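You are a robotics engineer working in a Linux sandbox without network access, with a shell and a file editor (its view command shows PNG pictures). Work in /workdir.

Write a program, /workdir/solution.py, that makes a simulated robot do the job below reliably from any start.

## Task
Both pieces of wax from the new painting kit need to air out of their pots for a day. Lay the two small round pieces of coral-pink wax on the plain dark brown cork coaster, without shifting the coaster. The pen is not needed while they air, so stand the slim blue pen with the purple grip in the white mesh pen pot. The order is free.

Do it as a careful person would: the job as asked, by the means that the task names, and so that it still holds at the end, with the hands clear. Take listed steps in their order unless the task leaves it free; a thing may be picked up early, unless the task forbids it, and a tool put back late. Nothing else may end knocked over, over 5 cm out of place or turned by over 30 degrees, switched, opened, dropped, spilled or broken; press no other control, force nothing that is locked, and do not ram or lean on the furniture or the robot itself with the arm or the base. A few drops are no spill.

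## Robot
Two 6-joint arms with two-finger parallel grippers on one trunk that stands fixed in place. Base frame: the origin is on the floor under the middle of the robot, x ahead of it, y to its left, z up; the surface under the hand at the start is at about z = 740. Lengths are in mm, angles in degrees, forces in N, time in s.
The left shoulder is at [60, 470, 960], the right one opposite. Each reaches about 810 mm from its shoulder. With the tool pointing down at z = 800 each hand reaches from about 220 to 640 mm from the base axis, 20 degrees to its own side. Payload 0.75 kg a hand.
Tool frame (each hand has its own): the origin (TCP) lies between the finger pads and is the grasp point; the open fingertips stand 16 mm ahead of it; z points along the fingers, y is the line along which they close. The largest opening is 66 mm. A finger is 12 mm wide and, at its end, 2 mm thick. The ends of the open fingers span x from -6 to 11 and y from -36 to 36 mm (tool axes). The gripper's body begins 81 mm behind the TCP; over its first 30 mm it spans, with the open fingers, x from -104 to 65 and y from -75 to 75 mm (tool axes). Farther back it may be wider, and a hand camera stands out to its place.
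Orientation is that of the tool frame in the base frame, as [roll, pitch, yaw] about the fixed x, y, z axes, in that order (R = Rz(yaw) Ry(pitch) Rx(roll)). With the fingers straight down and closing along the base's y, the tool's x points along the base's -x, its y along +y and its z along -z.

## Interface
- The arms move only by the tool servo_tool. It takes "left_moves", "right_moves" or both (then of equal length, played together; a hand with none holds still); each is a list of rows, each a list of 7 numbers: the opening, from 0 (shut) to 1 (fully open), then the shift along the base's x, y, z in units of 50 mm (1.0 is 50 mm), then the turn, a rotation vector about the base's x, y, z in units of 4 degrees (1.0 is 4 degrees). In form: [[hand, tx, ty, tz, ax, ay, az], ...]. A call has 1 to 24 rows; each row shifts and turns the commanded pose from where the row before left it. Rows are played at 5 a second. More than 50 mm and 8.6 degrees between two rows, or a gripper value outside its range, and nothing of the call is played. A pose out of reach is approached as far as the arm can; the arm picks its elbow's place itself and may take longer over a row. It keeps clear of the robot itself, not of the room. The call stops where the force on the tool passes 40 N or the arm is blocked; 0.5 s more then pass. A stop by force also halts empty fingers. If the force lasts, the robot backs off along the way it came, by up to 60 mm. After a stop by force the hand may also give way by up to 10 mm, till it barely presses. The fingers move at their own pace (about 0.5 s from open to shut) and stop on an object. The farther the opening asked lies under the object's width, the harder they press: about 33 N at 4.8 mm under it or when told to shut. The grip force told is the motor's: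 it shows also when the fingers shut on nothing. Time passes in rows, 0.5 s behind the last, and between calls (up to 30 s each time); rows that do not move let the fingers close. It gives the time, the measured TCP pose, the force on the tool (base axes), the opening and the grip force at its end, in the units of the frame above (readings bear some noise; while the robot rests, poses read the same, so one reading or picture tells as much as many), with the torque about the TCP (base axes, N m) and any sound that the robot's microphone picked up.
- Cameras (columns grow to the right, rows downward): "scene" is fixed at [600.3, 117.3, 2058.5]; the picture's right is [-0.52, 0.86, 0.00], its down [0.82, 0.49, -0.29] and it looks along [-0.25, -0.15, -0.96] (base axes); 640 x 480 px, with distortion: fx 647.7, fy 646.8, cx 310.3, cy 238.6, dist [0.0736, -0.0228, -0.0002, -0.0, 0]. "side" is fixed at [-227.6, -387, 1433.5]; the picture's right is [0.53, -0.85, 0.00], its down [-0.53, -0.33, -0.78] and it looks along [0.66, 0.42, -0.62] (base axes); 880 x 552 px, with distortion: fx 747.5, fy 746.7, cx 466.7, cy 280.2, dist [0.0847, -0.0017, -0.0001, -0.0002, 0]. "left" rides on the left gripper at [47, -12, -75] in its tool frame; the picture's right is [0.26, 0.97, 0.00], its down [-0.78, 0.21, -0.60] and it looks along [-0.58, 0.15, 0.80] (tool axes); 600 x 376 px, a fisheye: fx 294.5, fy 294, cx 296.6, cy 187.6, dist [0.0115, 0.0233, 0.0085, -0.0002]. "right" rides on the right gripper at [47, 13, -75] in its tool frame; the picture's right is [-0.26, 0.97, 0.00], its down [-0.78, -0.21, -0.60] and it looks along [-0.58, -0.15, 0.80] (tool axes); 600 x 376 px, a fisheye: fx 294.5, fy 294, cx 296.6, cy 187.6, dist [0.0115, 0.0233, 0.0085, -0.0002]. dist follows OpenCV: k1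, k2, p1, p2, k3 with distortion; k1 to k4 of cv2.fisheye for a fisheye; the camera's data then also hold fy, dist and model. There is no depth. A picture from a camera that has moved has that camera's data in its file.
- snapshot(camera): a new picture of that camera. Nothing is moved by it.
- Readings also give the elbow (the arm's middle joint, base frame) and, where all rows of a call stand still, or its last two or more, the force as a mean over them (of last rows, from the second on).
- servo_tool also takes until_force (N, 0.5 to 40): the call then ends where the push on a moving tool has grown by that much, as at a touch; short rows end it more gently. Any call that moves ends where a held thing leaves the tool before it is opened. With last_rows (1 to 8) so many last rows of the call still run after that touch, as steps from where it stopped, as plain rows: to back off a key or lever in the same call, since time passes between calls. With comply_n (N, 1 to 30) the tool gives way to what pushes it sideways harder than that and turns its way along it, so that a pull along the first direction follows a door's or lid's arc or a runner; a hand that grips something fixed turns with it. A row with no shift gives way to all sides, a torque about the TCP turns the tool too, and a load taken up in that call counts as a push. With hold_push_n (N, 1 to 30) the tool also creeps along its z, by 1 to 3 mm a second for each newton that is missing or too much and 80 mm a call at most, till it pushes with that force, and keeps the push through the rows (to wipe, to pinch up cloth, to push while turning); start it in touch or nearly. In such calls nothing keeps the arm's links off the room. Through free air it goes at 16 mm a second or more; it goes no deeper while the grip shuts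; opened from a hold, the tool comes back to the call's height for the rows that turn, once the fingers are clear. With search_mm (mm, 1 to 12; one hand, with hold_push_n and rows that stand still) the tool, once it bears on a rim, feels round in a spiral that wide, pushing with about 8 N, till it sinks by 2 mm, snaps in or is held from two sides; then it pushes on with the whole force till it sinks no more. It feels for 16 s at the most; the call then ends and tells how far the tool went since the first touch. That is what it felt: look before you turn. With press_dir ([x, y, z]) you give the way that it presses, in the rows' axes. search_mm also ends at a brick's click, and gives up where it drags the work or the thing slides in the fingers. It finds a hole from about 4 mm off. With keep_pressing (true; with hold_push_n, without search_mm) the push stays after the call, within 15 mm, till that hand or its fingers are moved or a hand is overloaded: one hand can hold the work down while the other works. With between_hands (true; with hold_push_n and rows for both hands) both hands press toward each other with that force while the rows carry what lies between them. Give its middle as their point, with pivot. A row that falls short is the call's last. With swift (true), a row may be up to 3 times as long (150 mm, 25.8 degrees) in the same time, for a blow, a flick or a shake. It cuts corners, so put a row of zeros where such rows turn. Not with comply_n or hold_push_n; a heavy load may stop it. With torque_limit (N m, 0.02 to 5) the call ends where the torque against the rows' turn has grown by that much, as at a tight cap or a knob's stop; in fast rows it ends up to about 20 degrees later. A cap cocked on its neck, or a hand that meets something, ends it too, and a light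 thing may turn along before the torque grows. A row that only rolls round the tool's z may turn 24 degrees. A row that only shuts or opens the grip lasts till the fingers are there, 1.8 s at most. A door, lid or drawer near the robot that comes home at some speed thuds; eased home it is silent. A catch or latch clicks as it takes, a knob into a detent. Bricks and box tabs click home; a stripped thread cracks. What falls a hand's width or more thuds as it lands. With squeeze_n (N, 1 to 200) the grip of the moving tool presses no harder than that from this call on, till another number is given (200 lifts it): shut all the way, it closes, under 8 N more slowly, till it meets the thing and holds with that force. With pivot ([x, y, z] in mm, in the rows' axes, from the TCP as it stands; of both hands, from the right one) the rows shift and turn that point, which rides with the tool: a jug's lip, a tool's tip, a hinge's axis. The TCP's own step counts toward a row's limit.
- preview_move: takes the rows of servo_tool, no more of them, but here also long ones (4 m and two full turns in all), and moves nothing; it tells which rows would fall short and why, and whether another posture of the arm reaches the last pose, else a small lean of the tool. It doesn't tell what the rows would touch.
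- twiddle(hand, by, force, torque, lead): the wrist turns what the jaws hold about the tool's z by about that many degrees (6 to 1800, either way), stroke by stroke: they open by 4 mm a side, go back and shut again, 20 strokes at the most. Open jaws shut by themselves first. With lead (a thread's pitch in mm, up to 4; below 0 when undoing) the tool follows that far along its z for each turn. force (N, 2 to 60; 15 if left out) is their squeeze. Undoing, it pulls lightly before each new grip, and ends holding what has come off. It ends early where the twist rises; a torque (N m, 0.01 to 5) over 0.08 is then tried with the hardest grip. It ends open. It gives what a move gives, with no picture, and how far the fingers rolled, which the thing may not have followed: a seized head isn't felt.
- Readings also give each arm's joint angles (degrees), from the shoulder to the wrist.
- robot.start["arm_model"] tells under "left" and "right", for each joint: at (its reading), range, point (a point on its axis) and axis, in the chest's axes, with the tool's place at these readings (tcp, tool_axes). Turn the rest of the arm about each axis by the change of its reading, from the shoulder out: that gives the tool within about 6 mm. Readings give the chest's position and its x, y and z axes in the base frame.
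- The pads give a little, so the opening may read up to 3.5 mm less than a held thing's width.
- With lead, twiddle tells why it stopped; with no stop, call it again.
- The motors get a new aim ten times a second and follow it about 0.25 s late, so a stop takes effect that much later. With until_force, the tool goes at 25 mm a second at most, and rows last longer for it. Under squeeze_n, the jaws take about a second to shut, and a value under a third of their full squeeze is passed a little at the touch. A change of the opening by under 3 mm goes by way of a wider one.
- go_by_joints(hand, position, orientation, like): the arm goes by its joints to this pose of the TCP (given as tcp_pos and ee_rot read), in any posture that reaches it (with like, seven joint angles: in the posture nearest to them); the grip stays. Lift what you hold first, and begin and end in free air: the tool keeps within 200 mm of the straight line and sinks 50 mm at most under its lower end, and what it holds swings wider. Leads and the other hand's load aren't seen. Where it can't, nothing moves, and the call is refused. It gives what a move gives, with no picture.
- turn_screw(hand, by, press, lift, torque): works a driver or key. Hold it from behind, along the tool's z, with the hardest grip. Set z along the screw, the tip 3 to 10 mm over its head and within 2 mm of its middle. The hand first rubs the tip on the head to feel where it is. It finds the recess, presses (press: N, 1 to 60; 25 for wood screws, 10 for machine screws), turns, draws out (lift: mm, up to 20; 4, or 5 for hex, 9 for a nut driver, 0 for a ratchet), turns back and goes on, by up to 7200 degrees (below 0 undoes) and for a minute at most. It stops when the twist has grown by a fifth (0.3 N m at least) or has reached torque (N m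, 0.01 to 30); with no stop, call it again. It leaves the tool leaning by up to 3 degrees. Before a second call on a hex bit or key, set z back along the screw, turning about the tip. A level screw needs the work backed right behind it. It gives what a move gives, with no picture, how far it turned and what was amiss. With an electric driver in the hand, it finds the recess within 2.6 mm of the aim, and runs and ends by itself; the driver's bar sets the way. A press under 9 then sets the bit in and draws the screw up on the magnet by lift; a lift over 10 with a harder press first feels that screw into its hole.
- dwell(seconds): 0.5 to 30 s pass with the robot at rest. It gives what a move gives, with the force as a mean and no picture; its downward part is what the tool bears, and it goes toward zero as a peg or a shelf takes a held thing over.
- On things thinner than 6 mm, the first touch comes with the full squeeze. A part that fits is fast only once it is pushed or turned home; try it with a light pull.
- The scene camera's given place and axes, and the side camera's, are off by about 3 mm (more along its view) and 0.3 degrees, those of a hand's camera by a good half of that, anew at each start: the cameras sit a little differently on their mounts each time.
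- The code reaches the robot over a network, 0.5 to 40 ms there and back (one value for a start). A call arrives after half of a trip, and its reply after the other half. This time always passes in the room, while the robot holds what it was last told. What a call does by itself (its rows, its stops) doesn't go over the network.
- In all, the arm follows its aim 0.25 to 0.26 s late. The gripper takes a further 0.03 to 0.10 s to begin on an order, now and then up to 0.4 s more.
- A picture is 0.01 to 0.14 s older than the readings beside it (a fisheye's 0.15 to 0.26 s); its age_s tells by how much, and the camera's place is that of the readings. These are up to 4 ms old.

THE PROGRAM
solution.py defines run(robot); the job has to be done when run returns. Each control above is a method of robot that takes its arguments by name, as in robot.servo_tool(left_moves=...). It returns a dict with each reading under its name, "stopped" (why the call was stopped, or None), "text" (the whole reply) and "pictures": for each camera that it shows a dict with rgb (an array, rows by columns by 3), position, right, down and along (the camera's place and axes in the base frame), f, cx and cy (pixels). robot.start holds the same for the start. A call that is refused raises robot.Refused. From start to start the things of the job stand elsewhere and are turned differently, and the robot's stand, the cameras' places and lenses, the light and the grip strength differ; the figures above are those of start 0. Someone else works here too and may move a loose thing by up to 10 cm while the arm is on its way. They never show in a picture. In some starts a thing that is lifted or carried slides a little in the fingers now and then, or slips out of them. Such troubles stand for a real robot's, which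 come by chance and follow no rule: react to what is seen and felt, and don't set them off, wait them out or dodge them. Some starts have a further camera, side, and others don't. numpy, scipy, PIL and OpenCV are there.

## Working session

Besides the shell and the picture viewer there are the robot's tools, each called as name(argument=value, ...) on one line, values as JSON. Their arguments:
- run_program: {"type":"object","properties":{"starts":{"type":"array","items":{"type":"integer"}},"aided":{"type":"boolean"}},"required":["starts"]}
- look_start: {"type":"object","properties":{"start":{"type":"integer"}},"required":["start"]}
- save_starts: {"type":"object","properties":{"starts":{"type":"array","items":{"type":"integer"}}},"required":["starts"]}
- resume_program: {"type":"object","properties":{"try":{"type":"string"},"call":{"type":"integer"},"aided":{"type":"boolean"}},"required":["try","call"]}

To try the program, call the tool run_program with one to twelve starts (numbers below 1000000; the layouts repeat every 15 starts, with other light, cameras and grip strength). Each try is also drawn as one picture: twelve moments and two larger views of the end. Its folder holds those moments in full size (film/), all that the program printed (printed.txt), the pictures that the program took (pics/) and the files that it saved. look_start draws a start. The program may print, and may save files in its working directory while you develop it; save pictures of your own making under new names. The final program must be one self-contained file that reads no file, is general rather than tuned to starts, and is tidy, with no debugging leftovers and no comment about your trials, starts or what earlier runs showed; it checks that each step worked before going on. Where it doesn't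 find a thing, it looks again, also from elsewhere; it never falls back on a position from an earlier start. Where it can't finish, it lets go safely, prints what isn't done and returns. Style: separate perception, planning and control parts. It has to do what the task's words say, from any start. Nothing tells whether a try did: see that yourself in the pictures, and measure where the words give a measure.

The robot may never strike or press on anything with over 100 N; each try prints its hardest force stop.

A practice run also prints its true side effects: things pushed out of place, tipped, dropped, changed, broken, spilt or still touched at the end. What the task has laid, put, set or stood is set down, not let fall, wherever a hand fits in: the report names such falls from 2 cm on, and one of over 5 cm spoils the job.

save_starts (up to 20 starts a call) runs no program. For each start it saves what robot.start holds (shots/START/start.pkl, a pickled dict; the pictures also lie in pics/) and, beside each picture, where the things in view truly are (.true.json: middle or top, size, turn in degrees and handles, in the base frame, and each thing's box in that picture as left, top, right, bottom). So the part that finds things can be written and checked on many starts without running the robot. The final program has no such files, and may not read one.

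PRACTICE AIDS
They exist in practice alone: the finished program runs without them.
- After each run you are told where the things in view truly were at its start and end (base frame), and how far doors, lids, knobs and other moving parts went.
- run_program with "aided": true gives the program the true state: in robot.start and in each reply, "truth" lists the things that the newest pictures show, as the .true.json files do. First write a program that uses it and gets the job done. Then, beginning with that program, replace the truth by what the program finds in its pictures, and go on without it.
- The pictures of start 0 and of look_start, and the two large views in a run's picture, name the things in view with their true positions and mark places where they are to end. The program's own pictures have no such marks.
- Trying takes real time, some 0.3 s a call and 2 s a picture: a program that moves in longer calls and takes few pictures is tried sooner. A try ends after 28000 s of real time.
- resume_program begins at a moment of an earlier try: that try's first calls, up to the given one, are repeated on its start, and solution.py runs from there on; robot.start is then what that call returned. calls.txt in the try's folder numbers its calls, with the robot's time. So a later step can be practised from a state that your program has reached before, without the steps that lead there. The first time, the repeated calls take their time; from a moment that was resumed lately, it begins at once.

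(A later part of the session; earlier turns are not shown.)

```bash
cd /workdir && ls -la . src runs v | head -120 && cat src/0_head.py && cat build.sh
```

```text
.:
total 112
drwxr-xr-x  8 agent agent  4096 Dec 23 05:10 .
drwxr-xr-x 22 root  root   4096 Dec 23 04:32 ..
-rwxr-xr-x  1 agent agent    55 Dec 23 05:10 build.sh
-rw-r--r--  1 agent agent  1424 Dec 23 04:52 col.py
-rw-r--r--  1 agent agent   882 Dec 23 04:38 dump.py
-rw-r--r--  1 agent agent   566 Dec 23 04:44 grid.py
-rw-r--r--  1 agent agent  8294 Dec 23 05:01 gt.pkl
-rw-r--r--  1 agent agent  4262 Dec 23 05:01 gt.py
-rw-r--r--  1 agent agent  1577 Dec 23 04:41 lib0.py
-rw-r--r--  1 agent agent  3166 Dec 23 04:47 lib1.py
-rw-r--r--  1 agent agent   605 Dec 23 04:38 mont.py
drwxr-xr-x  2 agent agent  4096 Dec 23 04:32 pics
-rw-r--r--  1 agent agent  1088 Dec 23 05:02 potv.py
-rw-r--r--  1 agent agent  5133 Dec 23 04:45 reg.py
drwxr-xr-x  9 agent agent  4096 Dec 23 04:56 runs
drwxr-xr-x 22 agent agent  4096 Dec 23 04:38 shots
-rw-r--r--  1 agent agent 15649 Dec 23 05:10 solution.py
drwxr-xr-x  2 agent agent  4096 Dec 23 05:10 src
drwxr-xr-x  3 agent agent  4096 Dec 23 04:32 start0
-rw-r--r--  1 agent agent  1272 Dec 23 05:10 tperc.py
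drwxr-xr-x  2 agent agent  4096 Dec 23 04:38 v

runs:
total 36
drwxr-xr-x 9 agent agent 4096 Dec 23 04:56 .
drwxr-xr-x 8 agent agent 4096 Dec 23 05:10 ..
drwxr-xr-x 4 agent agent 4096 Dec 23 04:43 002_start0
drwxr-xr-x 4 agent agent 4096 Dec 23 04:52 003_start0
drwxr-xr-x 4 agent agent 4096 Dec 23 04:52 003_start10
drwxr-xr-x 4 agent agent 4096 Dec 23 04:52 003_start9
drwxr-xr-x 4 agent agent 4096 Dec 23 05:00 004_start0
drwxr-xr-x 4 agent agent 4096 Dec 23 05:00 004_start15
drwxr-xr-x 4 agent agent 4096 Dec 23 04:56 004_start9

src:
total 28
drwxr-xr-x 2 agent agent  4096 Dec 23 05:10 .
drwxr-xr-x 8 agent agent  4096 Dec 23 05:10 ..
-rw-r--r-- 1 agent agent  1683 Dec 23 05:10 0_head.py
-rw-r--r-- 1 agent agent 13966 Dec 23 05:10 1_perception.py

v:
total 4300
drwxr-xr-x 2 agent agent    4096 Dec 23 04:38 .
drwxr-xr-x 8 agent agent    4096 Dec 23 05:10 ..
-rw-r--r-- 1 agent agent  590165 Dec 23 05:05 a.png
-rw-r--r-- 1 agent agent 1189261 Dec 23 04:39 b.png
-rw-r--r-- 1 agent agent 2605085 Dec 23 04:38 c.png
"""Lay two pieces of wax on a cork coaster and stand a blue pen in a mesh pot.

The overhead camera maps the table. Each hand then closes in on its target with
its own camera and finds the last millimetres of height by a light touch. The
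table is mapped anew after every step, so whatever was moved, lost or misplaced
simply comes up as a step again.

Lengths are in mm and angles in degrees, in the robot's base frame.
"""

import itertools
from dataclasses import dataclass, field

import cv2
import numpy as np
from scipy.optimize import least_squares
from scipy.spatial.transform import Rotation

TABLE_Z = 740.0
WORK_AREA = ((190.0, 780.0), (-520.0, 520.0))
UP = np.array([0.0, 0.0, 1.0])

WAX_COUNT, WAX_RADIUS, WAX_HEIGHT = 2, 13.0, 7.0
COASTER_RADIUS, COASTER_HEIGHT = 41.0, 5.0
POT_RADIUS, POT_HEIGHT, POT_FLOOR = 40.0, 98.0, 4.0
# Stations along the pen, from its metal tip (-) to its white back end (+).
PEN_TIP, PEN_BACK = -57.0, 68.0
PEN_AXIS_HEIGHT, PEN_SLOPE = 6.0, -0.033


class Setback(Exception):
    """A step did not go as planned; the table has to be looked at again."""


def turn(axis, degrees):
    return Rotation.from_euler(axis, degrees, degrees=True).as_matrix()


def turn_vector(matrix):
    return Rotation.from_matrix(matrix).as_rotvec(degrees=True)


def turn_matrix(vector):
    return Rotation.from_rotvec(vector, degrees=True).as_matrix()


def direction(degrees):
    return turn("z", degrees)[:, 0]


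def bearing(vector):
    return float(np.degrees(np.arctan2(vector[1], vector[0])))


def apart(a, b):
    """Distance between points as seen from above."""
    return np.linalg.norm(np.asarray(a)[..., :2] - np.asarray(b)[..., :2], axis=-1)


#!/bin/sh
cd /workdir; cat src/[0-9]*.py > solution.py
```

```bash
cd /workdir && cat src/1_perception.py
```

```text
# ============================================================== perception


def upright_rings(radius, heights, count=36):
    angles = np.linspace(0, 2 * np.pi, count, endpoint=False)
    return np.array([[radius * np.cos(a), radius * np.sin(a), z] for z in heights for a in angles])


def pen_part(profile):
    """Surface points of a part of the lying pen, from its (station, radius) profile."""
    angles = np.linspace(0, 2 * np.pi, 12, endpoint=False)
    return np.array([[s, r * np.cos(a), PEN_AXIS_HEIGHT + PEN_SLOPE * s + r * np.sin(a)]
                     for s, r in profile for a in angles])


# A shape names, for each colour, its convex parts; its origin lies on what it rests on.
WAX_SHAPE = {"coral": [upright_rings(WAX_RADIUS, (0.5, WAX_HEIGHT - 0.5))]}
COASTER_SHAPE = {"cork": [upright_rings(COASTER_RADIUS, (0.0, COASTER_HEIGHT))]}
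PEN_SHAPE = {
    "purple": [pen_part([(-32, 5.0), (-29, 6.7), (1, 6.7), (4, 5.0)])],
    "blue": [pen_part([(-48, 1.5), (-32, 4.2)]), pen_part([(4, 4.2), (52, 4.2)])],
}
PEN_GRIP_STATION, PEN_BARREL_STATION = -14.0, 28.0


@dataclass
class Sighting:
    """A thing's origin, its heading and how well the picture agrees with it."""
    place: np.ndarray
    heading: float = 0.0
    quality: float = 1.0


def grown(mask, pixels):
    kernel = cv2.getStructuringElement(cv2.MORPH_ELLIPSE, (2 * pixels + 1,) * 2)
    return cv2.dilate(mask.astype(np.uint8), kernel) > 0


class View:
    """One picture: its camera geometry, and its colours relative to the table's."""

    def __init__(self, picture):
        self.position = np.array(picture["position"], float)
        axes = np.column_stack([picture["right"], picture["down"], picture["along"]])
        self.axes = Rotation.from_matrix(axes).as_matrix()
        self.focal = np.array([picture["f"], picture.get("fy", picture["f"])], float)
        self.centre = np.array([picture["cx"], picture["cy"]], float)
        self.dist = np.array(picture.get("dist", np.zeros(5)), float)
        self.on_hand = picture.get("model") == "fisheye"
        self.height_doubt = 15.0 if self.on_hand else 3.0

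        logs = np.log(cv2.GaussianBlur(picture["rgb"].astype(np.float32), (0, 0), 0.8) + 4)
        red, blue, light = logs[..., 0] - logs[..., 1], logs[..., 2] - logs[..., 1], logs.mean(2)
        table = light >= np.percentile(light, 70)
        self.red, self.blue, self.light = (c - np.median(c[table]) for c in (red, blue, light))
        red, blue, light = self.red, self.blue, self.light
        self.masks = {
            "coral": (red > 0.38) & (blue < 0.05) & (light > -2.0),
            "cork": (blue < -0.2) & (red < 0.33) & (light < -0.6) & (light > -2.3),
            "purple": (blue > 0.27) & (red > 0.02) & (blue > red) & (light > -2.0),
            "blue": (red < -0.2) & (blue > 0.03) & (light > -2.0),
        }
        coloured = np.any(list(self.masks.values()), axis=0)
        dark = ((light < -1.35) & ~grown(coloured, 1)).astype(np.uint8)
        self.robot = cv2.morphologyEx(dark, cv2.MORPH_OPEN, np.ones((5, 5))) > 0
        self.hidden = grown(self.robot, 4)
        self.hidden[[0, 1, -2, -1], :] = self.hidden[:, [0, 1, -2, -1]] = True

    def project(self, points):
        x, y, z = np.moveaxis((np.asarray(points, float) - self.position) @ self.axes, -1, 0)
        off_axis = np.hypot(x, y) + 1e-9
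        if self.on_hand:
            radius, terms = np.arctan2(off_axis, z), self.dist[:4]
        else:
            radius, terms = np.minimum(off_axis / np.maximum(z, 1e-6), 1.3), self.dist[[0, 1, 4]]
        scale = radius * np.polyval([*terms[::-1], 1.0], radius ** 2) / off_axis
        return np.stack([x * scale, y * scale], axis=-1) * self.focal + self.centre

    def on_plane(self, pixel, z):
        """Where a pixel's ray meets a level plane; None if it hardly points down."""
        undistort = cv2.fisheye.undistortPoints if self.on_hand else cv2.undistortPoints
        flat = ((np.asarray(pixel, float) - self.centre) / self.focal).reshape(1, 1, 2)
        ray = self.axes @ np.append(undistort(flat, np.eye(3), self.dist), 1.0)
        if ray[2] > -0.2 * np.linalg.norm(ray):
            return None
        return self.position + ray * (z - self.position[2]) / ray[2]

    def pixels_per_mm(self, point):
        return self.focal[0] / np.linalg.norm(point - self.position)

    def plan(self, layers, xs, ys, z):
        """Layers of the picture laid onto a level grid, and which cells are in sight."""
        grid = np.stack(np.broadcast_arrays(xs[:, None], ys[None, :], z), axis=-1)
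        pixels = self.project(grid).astype(np.float32)
        laid = [cv2.remap(layer.astype(np.float32), pixels, None, cv2.INTER_LINEAR)
                for layer in (*layers, ~self.hidden)]
        return laid[:-1], laid[-1] > 0.99


def blobs(view, colour):
    """(middle pixel, mask) of each patch of a colour."""
    count, labels, stats, middles = cv2.connectedComponentsWithStats(view.masks[colour].astype(np.uint8))
    return [(middles[k], labels == k) for k in range(1, count) if stats[k, cv2.CC_STAT_AREA] >= 12]


def outline(mask, ignored):
    contours, _ = cv2.findContours(mask.astype(np.uint8), cv2.RETR_EXTERNAL, cv2.CHAIN_APPROX_NONE)
    pixels = np.concatenate(contours)[:, 0]
    return pixels[~ignored[pixels[:, 1], pixels[:, 0]]].astype(float)


def convex_hull(pixels):
    return pixels[cv2.convexHull(pixels.astype(np.float32), returnPoints=False).ravel()]


def outside_by(pixels, corners):
    """Signed distance of pixels from the convex hull of corners."""
    hull = convex_hull(corners)
    edges = np.roll(hull, -1, axis=0) - hull
    normals = edges[:, ::-1] * [1, -1] / (np.linalg.norm(edges, axis=1, keepdims=True) + 1e-9)
    return (pixels @ normals.T - (hull * normals).sum(1)).max(1)


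def fit_shape(view, shape, outlines, placing, guess, doubt):
    """Fit a shape's silhouette to the outlines seen, which are given by colour.

    placing(values, points) puts the shape's points into the base frame; guess and
    doubt are the prior on its values. Returns the values, the share of the outlines
    that fits, and the share of the silhouette that they bear out.
    """
    total = sum(len(pixels) for pixels in outlines.values())
    samples = {colour: pixels[::1 + total // 160] for colour, pixels in outlines.items() if len(pixels)}
    prior, spread = np.append(guess, -0.5), np.append(doubt, 0.3)

    def gaps(values):
        return np.concatenate([
            np.min([outside_by(pixels, view.project(placing(values, part))) for part in shape[colour]], axis=0)
            for colour, pixels in samples.items()]) - values[-1]

    def misfit(steps, scale):
        gap = gaps(prior + steps)
        return np.append(np.sign(gap) * scale * np.sqrt(np.log1p((gap / scale) ** 2)) / 1.5, steps / spread)

    steps = np.zeros(len(prior))
    for scale in (8.0, 1.5):
        steps = least_squares(misfit, steps, args=(scale,), max_nfev=25, xtol=1e-4, ftol=1e-4).x
    values = prior + steps
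    girth = sum(cv2.arcLength(convex_hull(view.project(placing(values, part))).astype(np.float32), True)
                for parts in shape.values() for part in parts)
    fitting = np.mean(np.abs(gaps(values)) < 0.9 + 0.003 * girth)
    return values[:-1], fitting, fitting * total / (0.9 * girth)


def lying(values, points):
    """Placing by x, y, z and heading."""
    cos, sin = np.cos(np.radians(values[3])), np.sin(np.radians(values[3]))
    return points @ np.array([[cos, sin, 0], [-sin, cos, 0], [0, 0, 1]]) + values[:3]


def fit_lying(view, shape, outlines, place, heading=0.0):
    """A sighting of a shape lying near a place, or None if the outlines don't bear it out."""
    if sum(len(pixels) for pixels in outlines.values()) < 10:
        return None
    values, fitting, borne_out = fit_shape(view, shape, outlines, lying, [*place[:2], TABLE_Z, heading],
                                           [100.0, 100.0, view.height_doubt, 30.0])
    if fitting < 0.65 or borne_out < 0.4 or abs(values[2] - TABLE_Z) > 3 * view.height_doubt:
        return None
    return Sighting(values[:3], values[3], fitting * min(borne_out, 1.0))


def in_work_area(place):
    return place is not None and all(low < v < high for v, (low, high) in zip(place, WORK_AREA))


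def sized_like(view, mask, place, area, most=2.5):
    return 0.12 < mask.sum() / (area * view.pixels_per_mm(place) ** 2) < most


def split_touching(mask):
    """One mask for each round lobe of a patch."""
    depth = cv2.distanceTransform(mask.astype(np.uint8), cv2.DIST_L2, 5)
    count, cores = cv2.connectedComponents((depth > 0.8 * depth.max()).astype(np.uint8))
    if count != 3:
        return [mask]
    first, second = (cv2.distanceTransform((cores != k).astype(np.uint8), cv2.DIST_L2, 5) for k in (1, 2))
    return [mask & (first <= second), mask & (first > second)]


def find_waxes(view):
    """Evenly coral discs of the right size on a plain ground."""
    plain = view.masks["cork"] | ((view.light > -0.9) & (np.hypot(view.red, view.blue) < 0.25))
    found = []
    for middle, patch in blobs(view, "coral"):
        place = view.on_plane(middle, TABLE_Z + WAX_HEIGHT / 2)
        if not in_work_area(place) or not sized_like(view, patch, place, np.pi * WAX_RADIUS ** 2, 4.0):
            continue
        around = grown(patch, 6) & ~grown(patch, 3) & ~view.hidden
        if (np.percentile(view.red[patch], 75) < 0.58 or np.median(view.blue[patch]) < -0.4
                or plain[around].sum() < 0.6 * around.sum()):
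            continue
        for lobe in split_touching(patch):
            place = view.on_plane(np.argwhere(lobe).mean(0)[::-1], TABLE_Z + WAX_HEIGHT / 2)
            edge = outline(lobe, view.hidden | grown(patch & ~lobe, 2))
            if place is not None:
                found.append(fit_lying(view, WAX_SHAPE, {"coral": edge}, place))
    return sorted(filter(None, found), key=lambda wax: -wax.quality)


def find_coasters(view):
    ignored = view.hidden | grown(view.masks["coral"], 3)
    found = []
    for middle, patch in blobs(view, "cork"):
        place = view.on_plane(middle, TABLE_Z + COASTER_HEIGHT)
        if in_work_area(place) and sized_like(view, patch, place, np.pi * COASTER_RADIUS ** 2):
            found.append(fit_lying(view, COASTER_SHAPE, {"cork": outline(patch, ignored)}, place))
    return sorted(filter(None, found), key=lambda coaster: -coaster.quality)


def pen_outlines(view, grip, blue):
    return {"purple": outline(grip, view.hidden), "blue": outline(blue, view.hidden | grown(grip, 4))}


def find_pens(view):
    """Lying pens whose purple grip has a blue barrel next to it."""
    blue_patches = blobs(view, "blue")
    found = []
    for middle, grip in blobs(view, "purple"):
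        place = view.on_plane(middle, TABLE_Z + PEN_AXIS_HEIGHT)
        if not in_work_area(place) or not sized_like(view, grip, place, 36 * 13):
            continue
        next_to = grown(grip, 5)
        touching = [(pixel, patch) for pixel, patch in blue_patches if (patch & next_to).any()]
        if not touching:
            continue
        blue = np.any([patch for _, patch in touching], axis=0)
        barrel = view.on_plane(max(touching, key=lambda blob: blob[1].sum())[0], place[2])
        if barrel is None:
            continue
        outlines, fits = pen_outlines(view, grip, blue), []
        for heading in (bearing(barrel - place), bearing(place - barrel)):
            origin = place - PEN_GRIP_STATION * direction(heading)
            fits.append(fit_lying(view, PEN_SHAPE, outlines, origin, heading))
        found.append(max(filter(None, fits), key=lambda pen: pen.quality, default=None))
    return sorted(filter(None, found), key=lambda pen: -pen.quality)


def ring_scores(view, xs, ys, z, radius):
    """For each grid cell: how well the edges on a level circle round it follow that circle."""
    cell = xs[1] - xs[0]
    (light,), seen = view.plan([view.light], xs, ys, z)
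    seen &= ~view.plan([grown(np.any(list(view.masks.values()), axis=0), 3)], xs, ys, z)[0][0].astype(bool)
    along_x, along_y = np.gradient(cv2.GaussianBlur(light, (0, 0), 0.8 / cell), float(cell))
    energy = cv2.GaussianBlur(along_x ** 2 + along_y ** 2, (0, 0), 1.5 / cell) + 0.015 ** 2
    offsets = np.arange(-int(48 / cell), int(48 / cell) + 1) * cell
    dx, dy = np.meshgrid(offsets, offsets, indexing="ij")
    ring = np.exp(-0.5 * ((np.hypot(dx, dy) - radius) / 1.8) ** 2)
    ring, twice = ring / ring.sum(), 2 * np.arctan2(dy, dx)

    def summed(layer, kernel):
        return cv2.filter2D((layer * seen).astype(np.float32), -1, kernel, borderType=cv2.BORDER_CONSTANT)

    score = (summed((along_x ** 2 - along_y ** 2) / energy, ring * np.cos(twice))
             + summed(2 * along_x * along_y / energy, ring * np.sin(twice)))
    return score / np.maximum(summed(1.0, ring), 0.7)


def find_pots(view, near=None):
    """The pot, by its rim and its foot ring together, over a floor that is white."""
    area = WORK_AREA if near is None else [(v - 170, v + 170) for v in near[:2]]
    xs, ys = (np.arange(low, high, 1.5) for low, high in area)
    best = Sighting(None, quality=0.0)
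    for z in TABLE_Z + (np.arange(-20.0, 21.0, 4.0) if view.on_hand else np.zeros(1)):
        rim = ring_scores(view, xs, ys, z + POT_HEIGHT - 2, POT_RADIUS - 1)
        foot = ring_scores(view, xs, ys, z + 8, POT_RADIUS - 1.5)
        layers, seen = view.plan([view.blue - view.red, view.light], xs, ys, z + POT_FLOOR)
        share = cv2.blur(seen.astype(np.float32), (31, 31)) + 1e-3
        bluish, light = (cv2.blur(np.clip(layer, -1, 0.2) * seen, (31, 31)) / share for layer in layers)
        score = np.sqrt(np.maximum(rim, 0) * np.maximum(foot, 0)) * ((bluish < 0.11) & (light > -0.85))
        i, j = np.unravel_index(score.argmax(), score.shape)
        if score[i, j] > best.quality:
            best = Sighting(np.array([xs[i], ys[j], z]), quality=float(score[i, j]))
    return [best] if best.quality > 0.3 else []
```

```bash
cd /workdir && cat lib1.py && cat tperc.py && cat gt.py && cat potv.py && cat grid.py
```

```text
import numpy as np, pickle
from scipy.spatial.transform import Rotation as Rot
np.set_printoptions(precision=1,suppress=True,linewidth=200)
LOG=[];MOV=[]
IDX=[0,1,3,4,5,6]
class Kin:
    def __init__(s,start,h):
        m=start['arm_model'][h]; o=np.array(start['chest position'])
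        s.at=np.array(m['at'])[IDX]; s.rng=np.array(m['range'])[IDX]; s.pt=np.array(m['point'])[IDX]+o
        a=np.array(m['axis'])[IDX]; s.ax=a/np.linalg.norm(a,axis=1,keepdims=True)
        s.p0=np.array(m['tcp'])+o; s.R0=Rot.from_matrix(np.array(m['tool_axes']).T).as_matrix()
    def fk(s,q,jac=False):
        Rs=Rot.from_rotvec(s.ax*(q-s.at)[:,None],degrees=True).as_matrix()
        R=np.eye(3);t=np.zeros(3);A=[];P=[]
        for r,a,p in zip(Rs,s.ax,s.pt):
            A.append(R@a);P.append(R@p+t)
            t=t+R@(p-r@p);R=R@r
        p=R@s.p0+t
        if not jac: return p,R@s.R0
        A=np.array(A);return p,R@s.R0,np.vstack([np.radians(np.cross(A,p-np.array(P)).T),A.T])
    def ik(s,p,R,q):
        q=np.array(q,float)
        for _ in range(60):
            a,B,J=s.fk(q,True); e=np.r_[p-a,Rot.from_matrix(R@B.T).as_rotvec(degrees=True)]
            if np.abs(e).max()<0.01: return q
            d=np.linalg.solve(J.T@J+1e-3*np.eye(6),J.T@e); q+=d*min(1,15/np.abs(d).max())
        return None
def pose(r,h): return np.array(r[h+'_tcp_pos']),Rot.from_euler('xyz',r[h+'_ee_rot'],degrees=True)
def down(yaw=0,pitch=0): return Rot.from_euler('z',yaw,degrees=True)*Rot.from_euler('y',pitch,degrees=True)*Rot.from_euler('xyz',[180,0,180],degrees=True)
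class A:
    def __init__(s,robot,h):
        s.robot=robot;s.h=h;s.r=robot.start;s.p,s.R=pose(s.r,h);s.g=1.0;s.k=Kin(robot.start,h);s.q=s.k.at.copy()
    def go(s,p,R=None,g=None,step=40,still=2,tag='',**kw):
        R=R or s.R; p=np.array(p,float)
        q=s.k.ik(p,R.as_matrix(),s.q)
        if q is None or q[2]<12: print('unreach',p); return None
        s.q=q
        if g is not None: s.g=g
        d=p-s.p; w=(R*s.R.inv()).as_rotvec(degrees=True)
        n=max(1,int(np.ceil(max(np.linalg.norm(d)/step,np.linalg.norm(w)/8))))
        rows=[[s.g,*(d/n/50),*(w/n/4)] for _ in range(n)]+[[s.g,0,0,0,0,0,0]]*still
        for i in range(0,len(rows),24):
            s.r=s.robot.servo_tool(**{s.h+'_moves':[[float(x) for x in r] for r in rows[i:i+24]]},**kw)
        s.p,s.R=p,R
        s.show(tag)
        return s.r
    def show(s,tag=''):
        p,Q=pose(s.r,s.h); qr=np.array(s.r[s.h+'_joint angles'])[IDX]; qi=s.k.ik(p,Q.as_matrix(),qr)
        MOV.append(dict(tag=tag,h=s.h,qc=s.q.copy(),q=qi,qr=qr,p=p,pc=s.p,F=s.r[s.h+'_force'],t=s.r['clock']))
        with np.printoptions(precision=2):
            print(tag,s.h[0],s.r['clock'],'cmd',s.p.round(),'err',(p-s.p).round(1),'q',qr.round(),'qe',s.q-qi,'F',s.r[s.h+'_force'],s.r['stopped'] or '')
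    def snap(s,cam=None,tag=''):
        r=s.robot.snapshot(camera=cam or s.h)
        LOG.append(dict(tag=tag,hand=s.h,qc=s.q.copy(),move={k:v for k,v in s.r.items() if k!='pictures'},snap=r))
        return r
def save(robot): pickle.dump(LOG,open('log.pkl','wb')); pickle.dump((MOV,{k:v for k,v in robot.start.items() if k!='pictures'}),open('mov.pkl','wb'))
import sys,pickle,time,numpy as np
import solution as S
from gt import alltruth
from potv import potpos
np.set_printoptions(precision=1,suppress=True,linewidth=200)
def report(v,i,pot=True):
    T=alltruth(i); out=[]
    for name,f,key in(('wax',S.find_waxes,'piece of pink wax'),('coa',S.find_coasters,'round cork coaster'),('pen',S.find_pens,'blue drill pen'),('pot',S.find_pots,None)):
        if name=='pot' and not pot: continue
        tr=[t for t in T if t['name']==key] if key else [dict(centre=[*potpos(i),0],yaw=0)]
        for s in (f(v,potpos(i)) if name=='pot' and v.on_hand else f(v)):
            t=min(tr,key=lambda t:S.apart(t['centre'],s.place)); e=s.place-[*t['centre'][:2],740]
            out.append(f"{name}{'!!' if np.linalg.norm(e[:2])>(45 if v.on_hand else 14) else ''}({e[0]:.0f},{e[1]:.0f},{e[2]:.0f}"+(f",{(s.heading-t['yaw']+180)%360-180:.0f}d" if name=='pen' else '')+f" q{s.quality:.2f})")
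    return ' '.join(out)
if __name__=='__main__':
  for cam in sys.argv[1].split(','):
    for i in range(int(sys.argv[2]),int(sys.argv[3])):
        s=pickle.load(open(f'shots/{i}/start.pkl','rb'))
        if cam not in s['pictures']: continue
        t=time.time(); r=report(S.View(s['pictures'][cam]),i); print(cam[:2],i,r,f'{time.time()-t:.1f}s')
from col import *
import sys
def contour(ch,thr,seed,bad,rad=45):
    m=(ch>thr).astype(np.uint8); n,l,st,ce=cv2.connectedComponentsWithStats(m)
    c=[k for k in range(1,n) if st[k,4]>40 and np.linalg.norm(ce[k]-seed)<rad]
    if not c: return None
    k=max(c,key=lambda k:st[k,4]); m=(l==k).astype(np.uint8)
    cs=max(cv2.findContours(m,cv2.RETR_EXTERNAL,cv2.CHAIN_APPROX_NONE)[0],key=len)[:,0]
    if bad[cs[:,1],cs[:,0]].mean()>0.05: return None
    gy,gx=np.gradient(ch); g=np.c_[gx[cs[:,1],cs[:,0]],gy[cs[:,1],cs[:,0]]]; n=np.linalg.norm(g,axis=1)+1e-6
    st=np.clip((thr-ch[cs[:,1],cs[:,0]])/n,-1,1)
    return cs+g/n[:,None]*st[:,None]
def cyl(pos,d,c,r,z0,z1):
    a=pos[:2]+d[:,:2]*((z0-pos[2])/d[:,2:])-c; b=pos[:2]+d[:,:2]*((z1-pos[2])/d[:,2:])-c
    e=b-a; t=np.clip(-(a*e).sum(1)/((e*e).sum(1)+1e-9),0,1)
    return np.linalg.norm(a+e*t[:,None],axis=1)-r
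def cent(cs):
    M=cv2.moments(cs.astype(np.float32)); return np.array([M['m10'],M['m01']])/M['m00']
def alltruth(i):
    D={}
    for j in range(i%15,20,15):
      for f in glob.glob(f'shots/{j}/pics/*.true.json'):
        for t in json.load(open(f))['things']:
            if 'centre' in t: D[t['name'],tuple(t['centre'])]=t
    return list(D.values())
def truepose(c,truth,x0):
    r,b,L=norm(c.rgb); bad=cv2.dilate(((L<-1.7)&(b>-0.2)&(b<0.2)&(r<0.3)).astype(np.uint8),np.ones((5,5)))>0; bad[:3]=1;bad[-3:]=1;bad[:,:3]=1;bad[:,-3:]=1
    obs=[]; pts=[]; c0=c.moved(x0)
    for t in truth:
        p=np.array(t['centre'],float); seed=c0.proj(p)
        if t['name'] in('blue drill pen','pink drill pen'):
            u=np.array([np.cos(np.radians(t['yaw'])),np.sin(np.radians(t['yaw'])),-0.035])
            cs=contour(b+0.3*r,0.36,c0.proj(p-14*u),bad)
            if cs is not None and 'blue' in t['name']: pts.append((cent(cs),p-14*u))
            if 'blue' in t['name']:
                cs=contour(-r,0.25,c0.proj(p+28*u),bad)
                if cs is not None and cv2.contourArea(cs.astype(np.float32))>0.6*48*8.4*(294/np.linalg.norm(p-c.pos))**2*0.6: pts.append((cent(cs),p+28*u))
            continue
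        if 'pink wax' in t['name']: cs=contour(r,0.36,seed,bad); g=(13,740.5,746.5)
        elif 'coaster' in t['name']: cs=contour(-L*(cv2.dilate((b<-0.25).astype(np.uint8),np.ones((5,5)))),0.62,seed,bad); g=(41,740,745)
        elif 'dish' in t['name']: cs=contour(cv2.GaussianBlur(b-r,(0,0),0.8),0.085,seed,bad); g=(40.5,755,756)
        else: continue
        if cs is None or len(cs)<20: continue
        d=c.rays(cs[::max(1,len(cs)//40)])
        f=least_squares(lambda v:cyl(c0.pos+[0,0,v[2]],Rot.from_rotvec(x0[3:],degrees=True).apply(d),v[:2],*g),[p[0],p[1],0],loss='soft_l1',f_scale=0.5)
        if np.median(np.abs(f.fun))<0.025*g[0]+0.25 and abs(f.x[2])<45: obs.append((d,p[:2],g))
    def res(x):
        R=Rot.from_rotvec(x[3:6],degrees=True)
        return np.concatenate([cyl(c.pos+x[:3],R.apply(d),p,g[0]+x[6+k],*g[1:])*200/np.linalg.norm(c.pos-[*p,740]) for k,(d,p,g) in enumerate(obs)]+[(c.moved(x[:6]).proj(P)-uv) for uv,P in pts]+[x[6:]/0.15,(x[:3]-x0[:3])/25,(x[3:6]-x0[3:])/8])
    n=len(obs)+len(pts)/2
    if n<2.5: return None,n,0
    x=least_squares(res,np.r_[x0,np.zeros(len(obs))]).x
    f=least_squares(res,x,loss='soft_l1',f_scale=0.5)
    return f.x[:6],n,np.median(np.abs(f.fun))
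if __name__=='__main__':
  out=[]
  for run in sys.argv[1:]:
    L=pickle.load(open(run+'/log.pkl','rb')); truth=alltruth(int(run.split('start')[1])); x0={'left':np.zeros(6),'right':np.zeros(6)}
    for k,e in enumerate(L):
        h=e['hand']
        if h not in e['snap']['pictures'] or e['tag']=='touch': continue
        c=Cam(e['snap']['pictures'][h]); x,n,err=truepose(c,truth,x0[h]*0.5)
        if x is None or err>0.4: continue
        x0[h]=x
        m=e['move']; tcp=np.array(m[h+'_tcp_pos']); Rt=Rot.from_euler('xyz',m[h+'_ee_rot'],degrees=True)
        dR=Rot.from_rotvec(x[3:],degrees=True); dt=c.pos+x[:3]+dR.apply(tcp-c.pos)-tcp
        q=np.array(m[h+'_joint angles'])[[0,1,3,4,5,6]]
        W=Rot.from_euler('z',q[0]*(1 if h=='right' else -1),degrees=True).inv()
        out.append((run,h,q,x[3:],dt,k,n))
        print(run[-2:],k,h[0],q.round().astype(int),'R',W.apply(x[3:]),'tcp',W.apply(dt),n,round(err,2))
  pickle.dump(out,open('gt.pkl','wb'))
from gt import *
def potpos(i):
    for j in range(i%15,20,15):
      for f in glob.glob(f'shots/{j}/pics/*.true.json'):
        for t in json.load(open(f))['things']:
            if t['name']=='pen pot' and 'top' in t: return np.array(t['top'][:2])
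if __name__=='__main__':
  ims=[]
  for i,cam in [(0,'scene'),(1,'scene'),(3,'scene'),(4,'scene'),(5,'scene'),(6,'scene'),(7,'scene'),(9,'scene'),(11,'scene'),(13,'scene'),(14,'scene'),(17,'scene'),(0,'right'),(2,'right'),(3,'right'),(6,'right'),(7,'right'),(8,'right')]:
    s=pickle.load(open(f'shots/{i}/start.pkl','rb')); c=Cam(s['pictures'][cam]); p=potpos(i)
    X,Y=np.meshgrid(np.arange(-80,80,0.66),np.arange(-80,80,0.66),indexing='ij')
    uv=c.proj(np.dstack([X+p[0],Y+p[1],X*0+836])).astype(np.float32)
    im=cv2.remap(c.rgb,uv[...,0],uv[...,1],cv2.INTER_CUBIC).astype(float); m=np.median(im,axis=(0,1))
    ims.append(np.clip((im/m-1)*260+150,0,255).astype(np.uint8))
  cv2.imwrite('v/a.png',np.vstack([np.hstack(ims[k:k+6]) for k in (0,6,12)])[:,:,::-1])
  print([tuple(potpos(i).astype(int).tolist()) for i in range(15)])
import sys,cv2,numpy as np,os
out=sys.argv[1];cols=int(sys.argv[2]);sc=float(sys.argv[3]);ims=[]
for f in sys.argv[4:]:
    im=cv2.imread(f); im=cv2.resize(im,None,fx=sc,fy=sc,interpolation=cv2.INTER_AREA if sc<1 else cv2.INTER_CUBIC)
    cv2.putText(im,os.path.basename(f)[:-4],(5,16),0,0.5,(0,255,0),1); ims.append(im)
h=max(i.shape[0] for i in ims);w=max(i.shape[1] for i in ims)
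rows=(len(ims)+cols-1)//cols
M=np.zeros((rows*h,cols*w,3),np.uint8)
for k,im in enumerate(ims): M[k//cols*h:k//cols*h+im.shape[0],k%cols*w:k%cols*w+im.shape[1]]=im
cv2.imwrite(out,M)
```

View /workdir/start0/pics/000_scene.png

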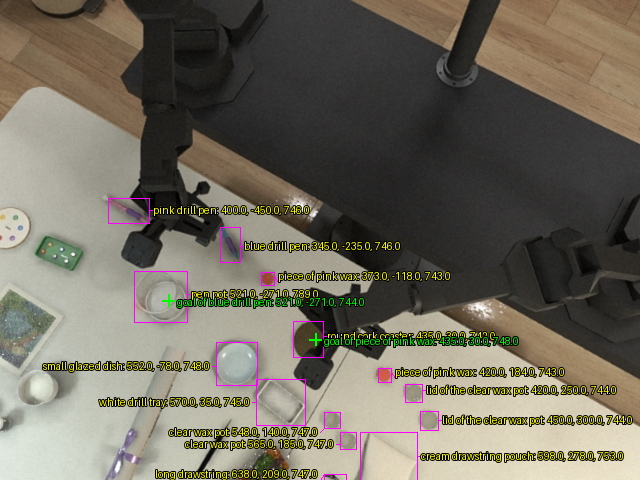

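```bash
cd /workdir && ls runs/004_start0 runs/004_start0/pics | head -80; python3 -c "
import pickle,numpy as np
s=pickle.load(open('shots/0/start.pkl','rb'))
print(s.keys()); import pprint; pprint.pprint(s['arm_model'],width=200)
print({k:v for k,v in s['pictures']['left'].items() if k!='rgb'})
"; cat shots/0/pics/*scene*.true.json | python3 -c "
import json,sys
d=json.load(sys.stdin)
for t in d['things']: print({k:v for k,v in t.items() if k!='box'})
"; nproc
```

```text
runs/004_start0:
calls.txt
film
film.png
log.pkl
mov.pkl
pics
printed.txt
solution.py

runs/004_start0/pics:
000_left.json
000_left.png
000_right.json
000_right.png
000_scene.json
000_scene.png
000_side.json
000_side.png
004_scene.json
004_scene.png
007_right.json
007_right.png
010_right.json
010_right.png
013_right.json
013_right.png
017_right.json
017_right.png
020_right.json
020_right.png
024_right.json
024_right.png
027_right.json
027_right.png
031_right.json
031_right.png
034_right.json
034_right.png
038_right.json
038_right.png
041_right.json
041_right.png
045_right.json
045_right.png
049_right.json
049_right.png
053_right.json
053_right.png
056_right.json
056_right.png
060_right.json
060_right.png
063_right.json
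063_right.png
067_right.json
067_right.png
071_right.json
071_right.png
074_right.json
074_right.png
078_right.json
078_right.png
082_right.json
082_right.png
085_right.json
085_right.png
089_right.json
089_right.png
092_right.json
092_right.png
096_right.json
096_right.png
099_right.json
099_right.png
103_right.json
103_right.png
107_right.json
107_right.png
110_right.json
dict_keys(['stopped', 'text', 'clock', 'left_tcp_pos', 'left_ee_rot', 'left_force', 'left_torque', 'left_opening', 'left_finger_force', 'left_joint angles', 'left_elbow', 'right_tcp_pos', 'right_ee_rot', 'right_force', 'right_torque', 'right_opening', 'right_finger_force', 'right_joint angles', 'right_elbow', 'chest position', 'chest axes', 'pictures', 'arm_model'])
{'left': {'at': [48.73, 39.55, 0.0, 50.4, 0.07, 91.02, 48.58],
          'axis': [[0.0, 0.0, -1.0], [0.7516, 0.6597, 0.0], [0.0, 0.0, 0.0], [0.7516, 0.6597, 0.0], [-0.6597, 0.7516, -0.0009], [0.7516, 0.6597, -0.0011], [0.012, -0.0119, 0.9999]],
          'point': [[60.0, 470.0, -48.1], [60.0, 470.0, 0.0], [60.0, 470.0, 0.0], [216.3, 291.9, 193.4], [348.2, 141.6, 193.6], [414.2, 66.5, 193.7], [412.9, 67.7, 88.9]],
          'range': [[-175.0, 175.0], [-104.0, 70.0], [0.0, 0.0], [2.0, 178.0], [-175.0, 175.0], [-105.0, 126.0], [-175.0, 175.0]],
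          'slides': [False, False, False, False, False, False, False],
          'tcp': [411.9, 68.8, -6.0],
          'tool_axes': [[-0.9999, 0.0017, 0.0112], [0.0018, 0.9999, 0.0119], [-0.0112, 0.0119, -0.9999]]},
 'right': {'at': [33.03, 13.13, 0.0, 85.36, -0.06, 82.23, 32.91],
           'axis': [[0.0, 0.0, 1.0], [-0.545, 0.8384, 0.0], [0.0, 0.0, 0.0], [-0.545, 0.8384, 0.0], [0.8292, 0.5391, -0.1477], [-0.5452, 0.8383, -0.0011], [-0.01, -0.0078, -0.9999]],
           'point': [[60.0, -470.0, -48.0], [60.0, -470.0, 0.0], [60.0, -470.0, 0.0], [165.8, -401.2, 278.6], [331.6, -293.4, 249.1], [414.5, -239.5, 234.3], [413.5, -240.3, 129.6]],
           'range': [[-175.0, 175.0], [-104.0, 70.0], [0.0, 0.0], [2.0, 178.0], [-175.0, 175.0], [-105.0, 126.0], [-175.0, 175.0]],
           'slides': [False, False, False, False, False, False, False],
           'tcp': [412.6, -241.1, 34.6],
           'tool_axes': [[-1.0, -0.0014, 0.0092], [-0.0015, 1.0, -0.0078], [-0.0092, -0.0078, -0.9999]]}}
{'position': array([ 365.7,   55.5, 1030. ]), 'right': array([-0.255 ,  0.9668,  0.013 ]), 'down': array([0.7823, 0.1984, 0.5904]), 'along': array([ 0.5683,  0.1607, -0.807 ]), 'f': 294.5, 'cx': 296.6, 'cy': 187.6, 'fy': 294.0, 'dist': array([ 0.0115,  0.0233,  0.0085, -0.0002]), 'model': 'fisheye', 'age_s': 0.225}
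{'name': 'piece of pink wax', 'centre': [420.0, 184.0, 743.0], 'size': [26.0, 26.0, 7.0], 'yaw': 92.0, 'tilt': 0, 'foot_top_z': [740.0, 747.0]}
{'name': 'round cork coaster', 'centre': [435.0, 30.0, 742.0], 'size': [82.0, 82.0, 5.0], 'yaw': 42.0, 'tilt': 0, 'foot_top_z': [740.0, 745.0]}
{'name': 'piece of pink wax', 'centre': [373.0, -118.0, 743.0], 'size': [26.0, 26.0, 7.0], 'yaw': 35.0, 'tilt': 0, 'foot_top_z': [740.0, 747.0]}
{'name': 'blue drill pen', 'centre': [345.0, -235.0, 746.0], 'size': [114.0, 14.0, 12.0], 'yaw': -121.0, 'tilt': 2, 'foot_top_z': [738.0, 754.0]}
{'name': 'pen pot', 'top': [521.0, -271.0, 744.0], 'size': [55.0, 55.0], 'yaw': -126.0}
{'name': 'pen pot', 'centre': [521.0, -271.0, 789.0], 'size': [80.0, 80.0, 98.0], 'yaw': -126.0, 'tilt': 0, 'foot_top_z': [740.0, 838.0]}
{'name': 'clear wax pot', 'centre': [548.0, 140.0, 747.0], 'size': [30.0, 30.0, 15.0], 'yaw': -90.0, 'tilt': 0, 'foot_top_z': [740.0, 755.0]}
{'name': 'white drill tray', 'centre': [570.0, 35.0, 745.0], 'size': [88.0, 48.0, 11.0], 'yaw': -96.0, 'tilt': 0, 'foot_top_z': [740.0, 751.0]}
{'name': 'lid of the clear wax pot', 'centre': [420.0, 250.0, 744.0], 'size': [34.0, 34.0, 8.0], 'yaw': -90.0, 'tilt': 0, 'foot_top_z': [740.0, 748.0]}
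{'name': 'multi-placer of the blue drill pen', 'centre': [314.0, -286.0, 744.0], 'size': [16.0, 10.0, 8.0], 'yaw': -121.0, 'tilt': 2, 'foot_top_z': [740.0, 748.0]}
{'name': 'clear wax pot', 'centre': [565.0, 185.0, 747.0], 'size': [30.0, 30.0, 15.0], 'yaw': -90.0, 'tilt': 0, 'foot_top_z': [740.0, 755.0]}
{'name': 'small glazed dish', 'centre': [552.0, -78.0, 748.0], 'size': [82.0, 80.0, 16.0], 'yaw': -90.0, 'tilt': 0, 'foot_top_z': [740.0, 756.0]}
{'name': 'lid of the clear wax pot', 'centre': [450.0, 300.0, 744.0], 'size': [34.0, 34.0, 8.0], 'yaw': -90.0, 'tilt': 0, 'foot_top_z': [740.0, 748.0]}
{'name': 'pink drill pen', 'centre': [400.0, -450.0, 746.0], 'size': [114.0, 14.0, 12.0], 'yaw': -90.0, 'tilt': 2, 'foot_top_z': [738.0, 754.0]}
{'name': 'long drawstring', 'centre': [638.0, 209.0, 747.0], 'corners': [[635.0, 245.0, 759.0], [632.0, 245.0, 759.0], [641.0, 178.0, 742.0], [642.0, 178.0, 743.0]], 'top_z': 760.0}
{'name': 'cream drawstring pouch', 'centre': [598.0, 278.0, 753.0], 'corners': [[676.0, 262.0, 767.0], [650.0, 321.0, 755.0], [529.0, 315.0, 746.0], [528.0, 213.0, 744.0]], 'top_z': 778.0}
2
```

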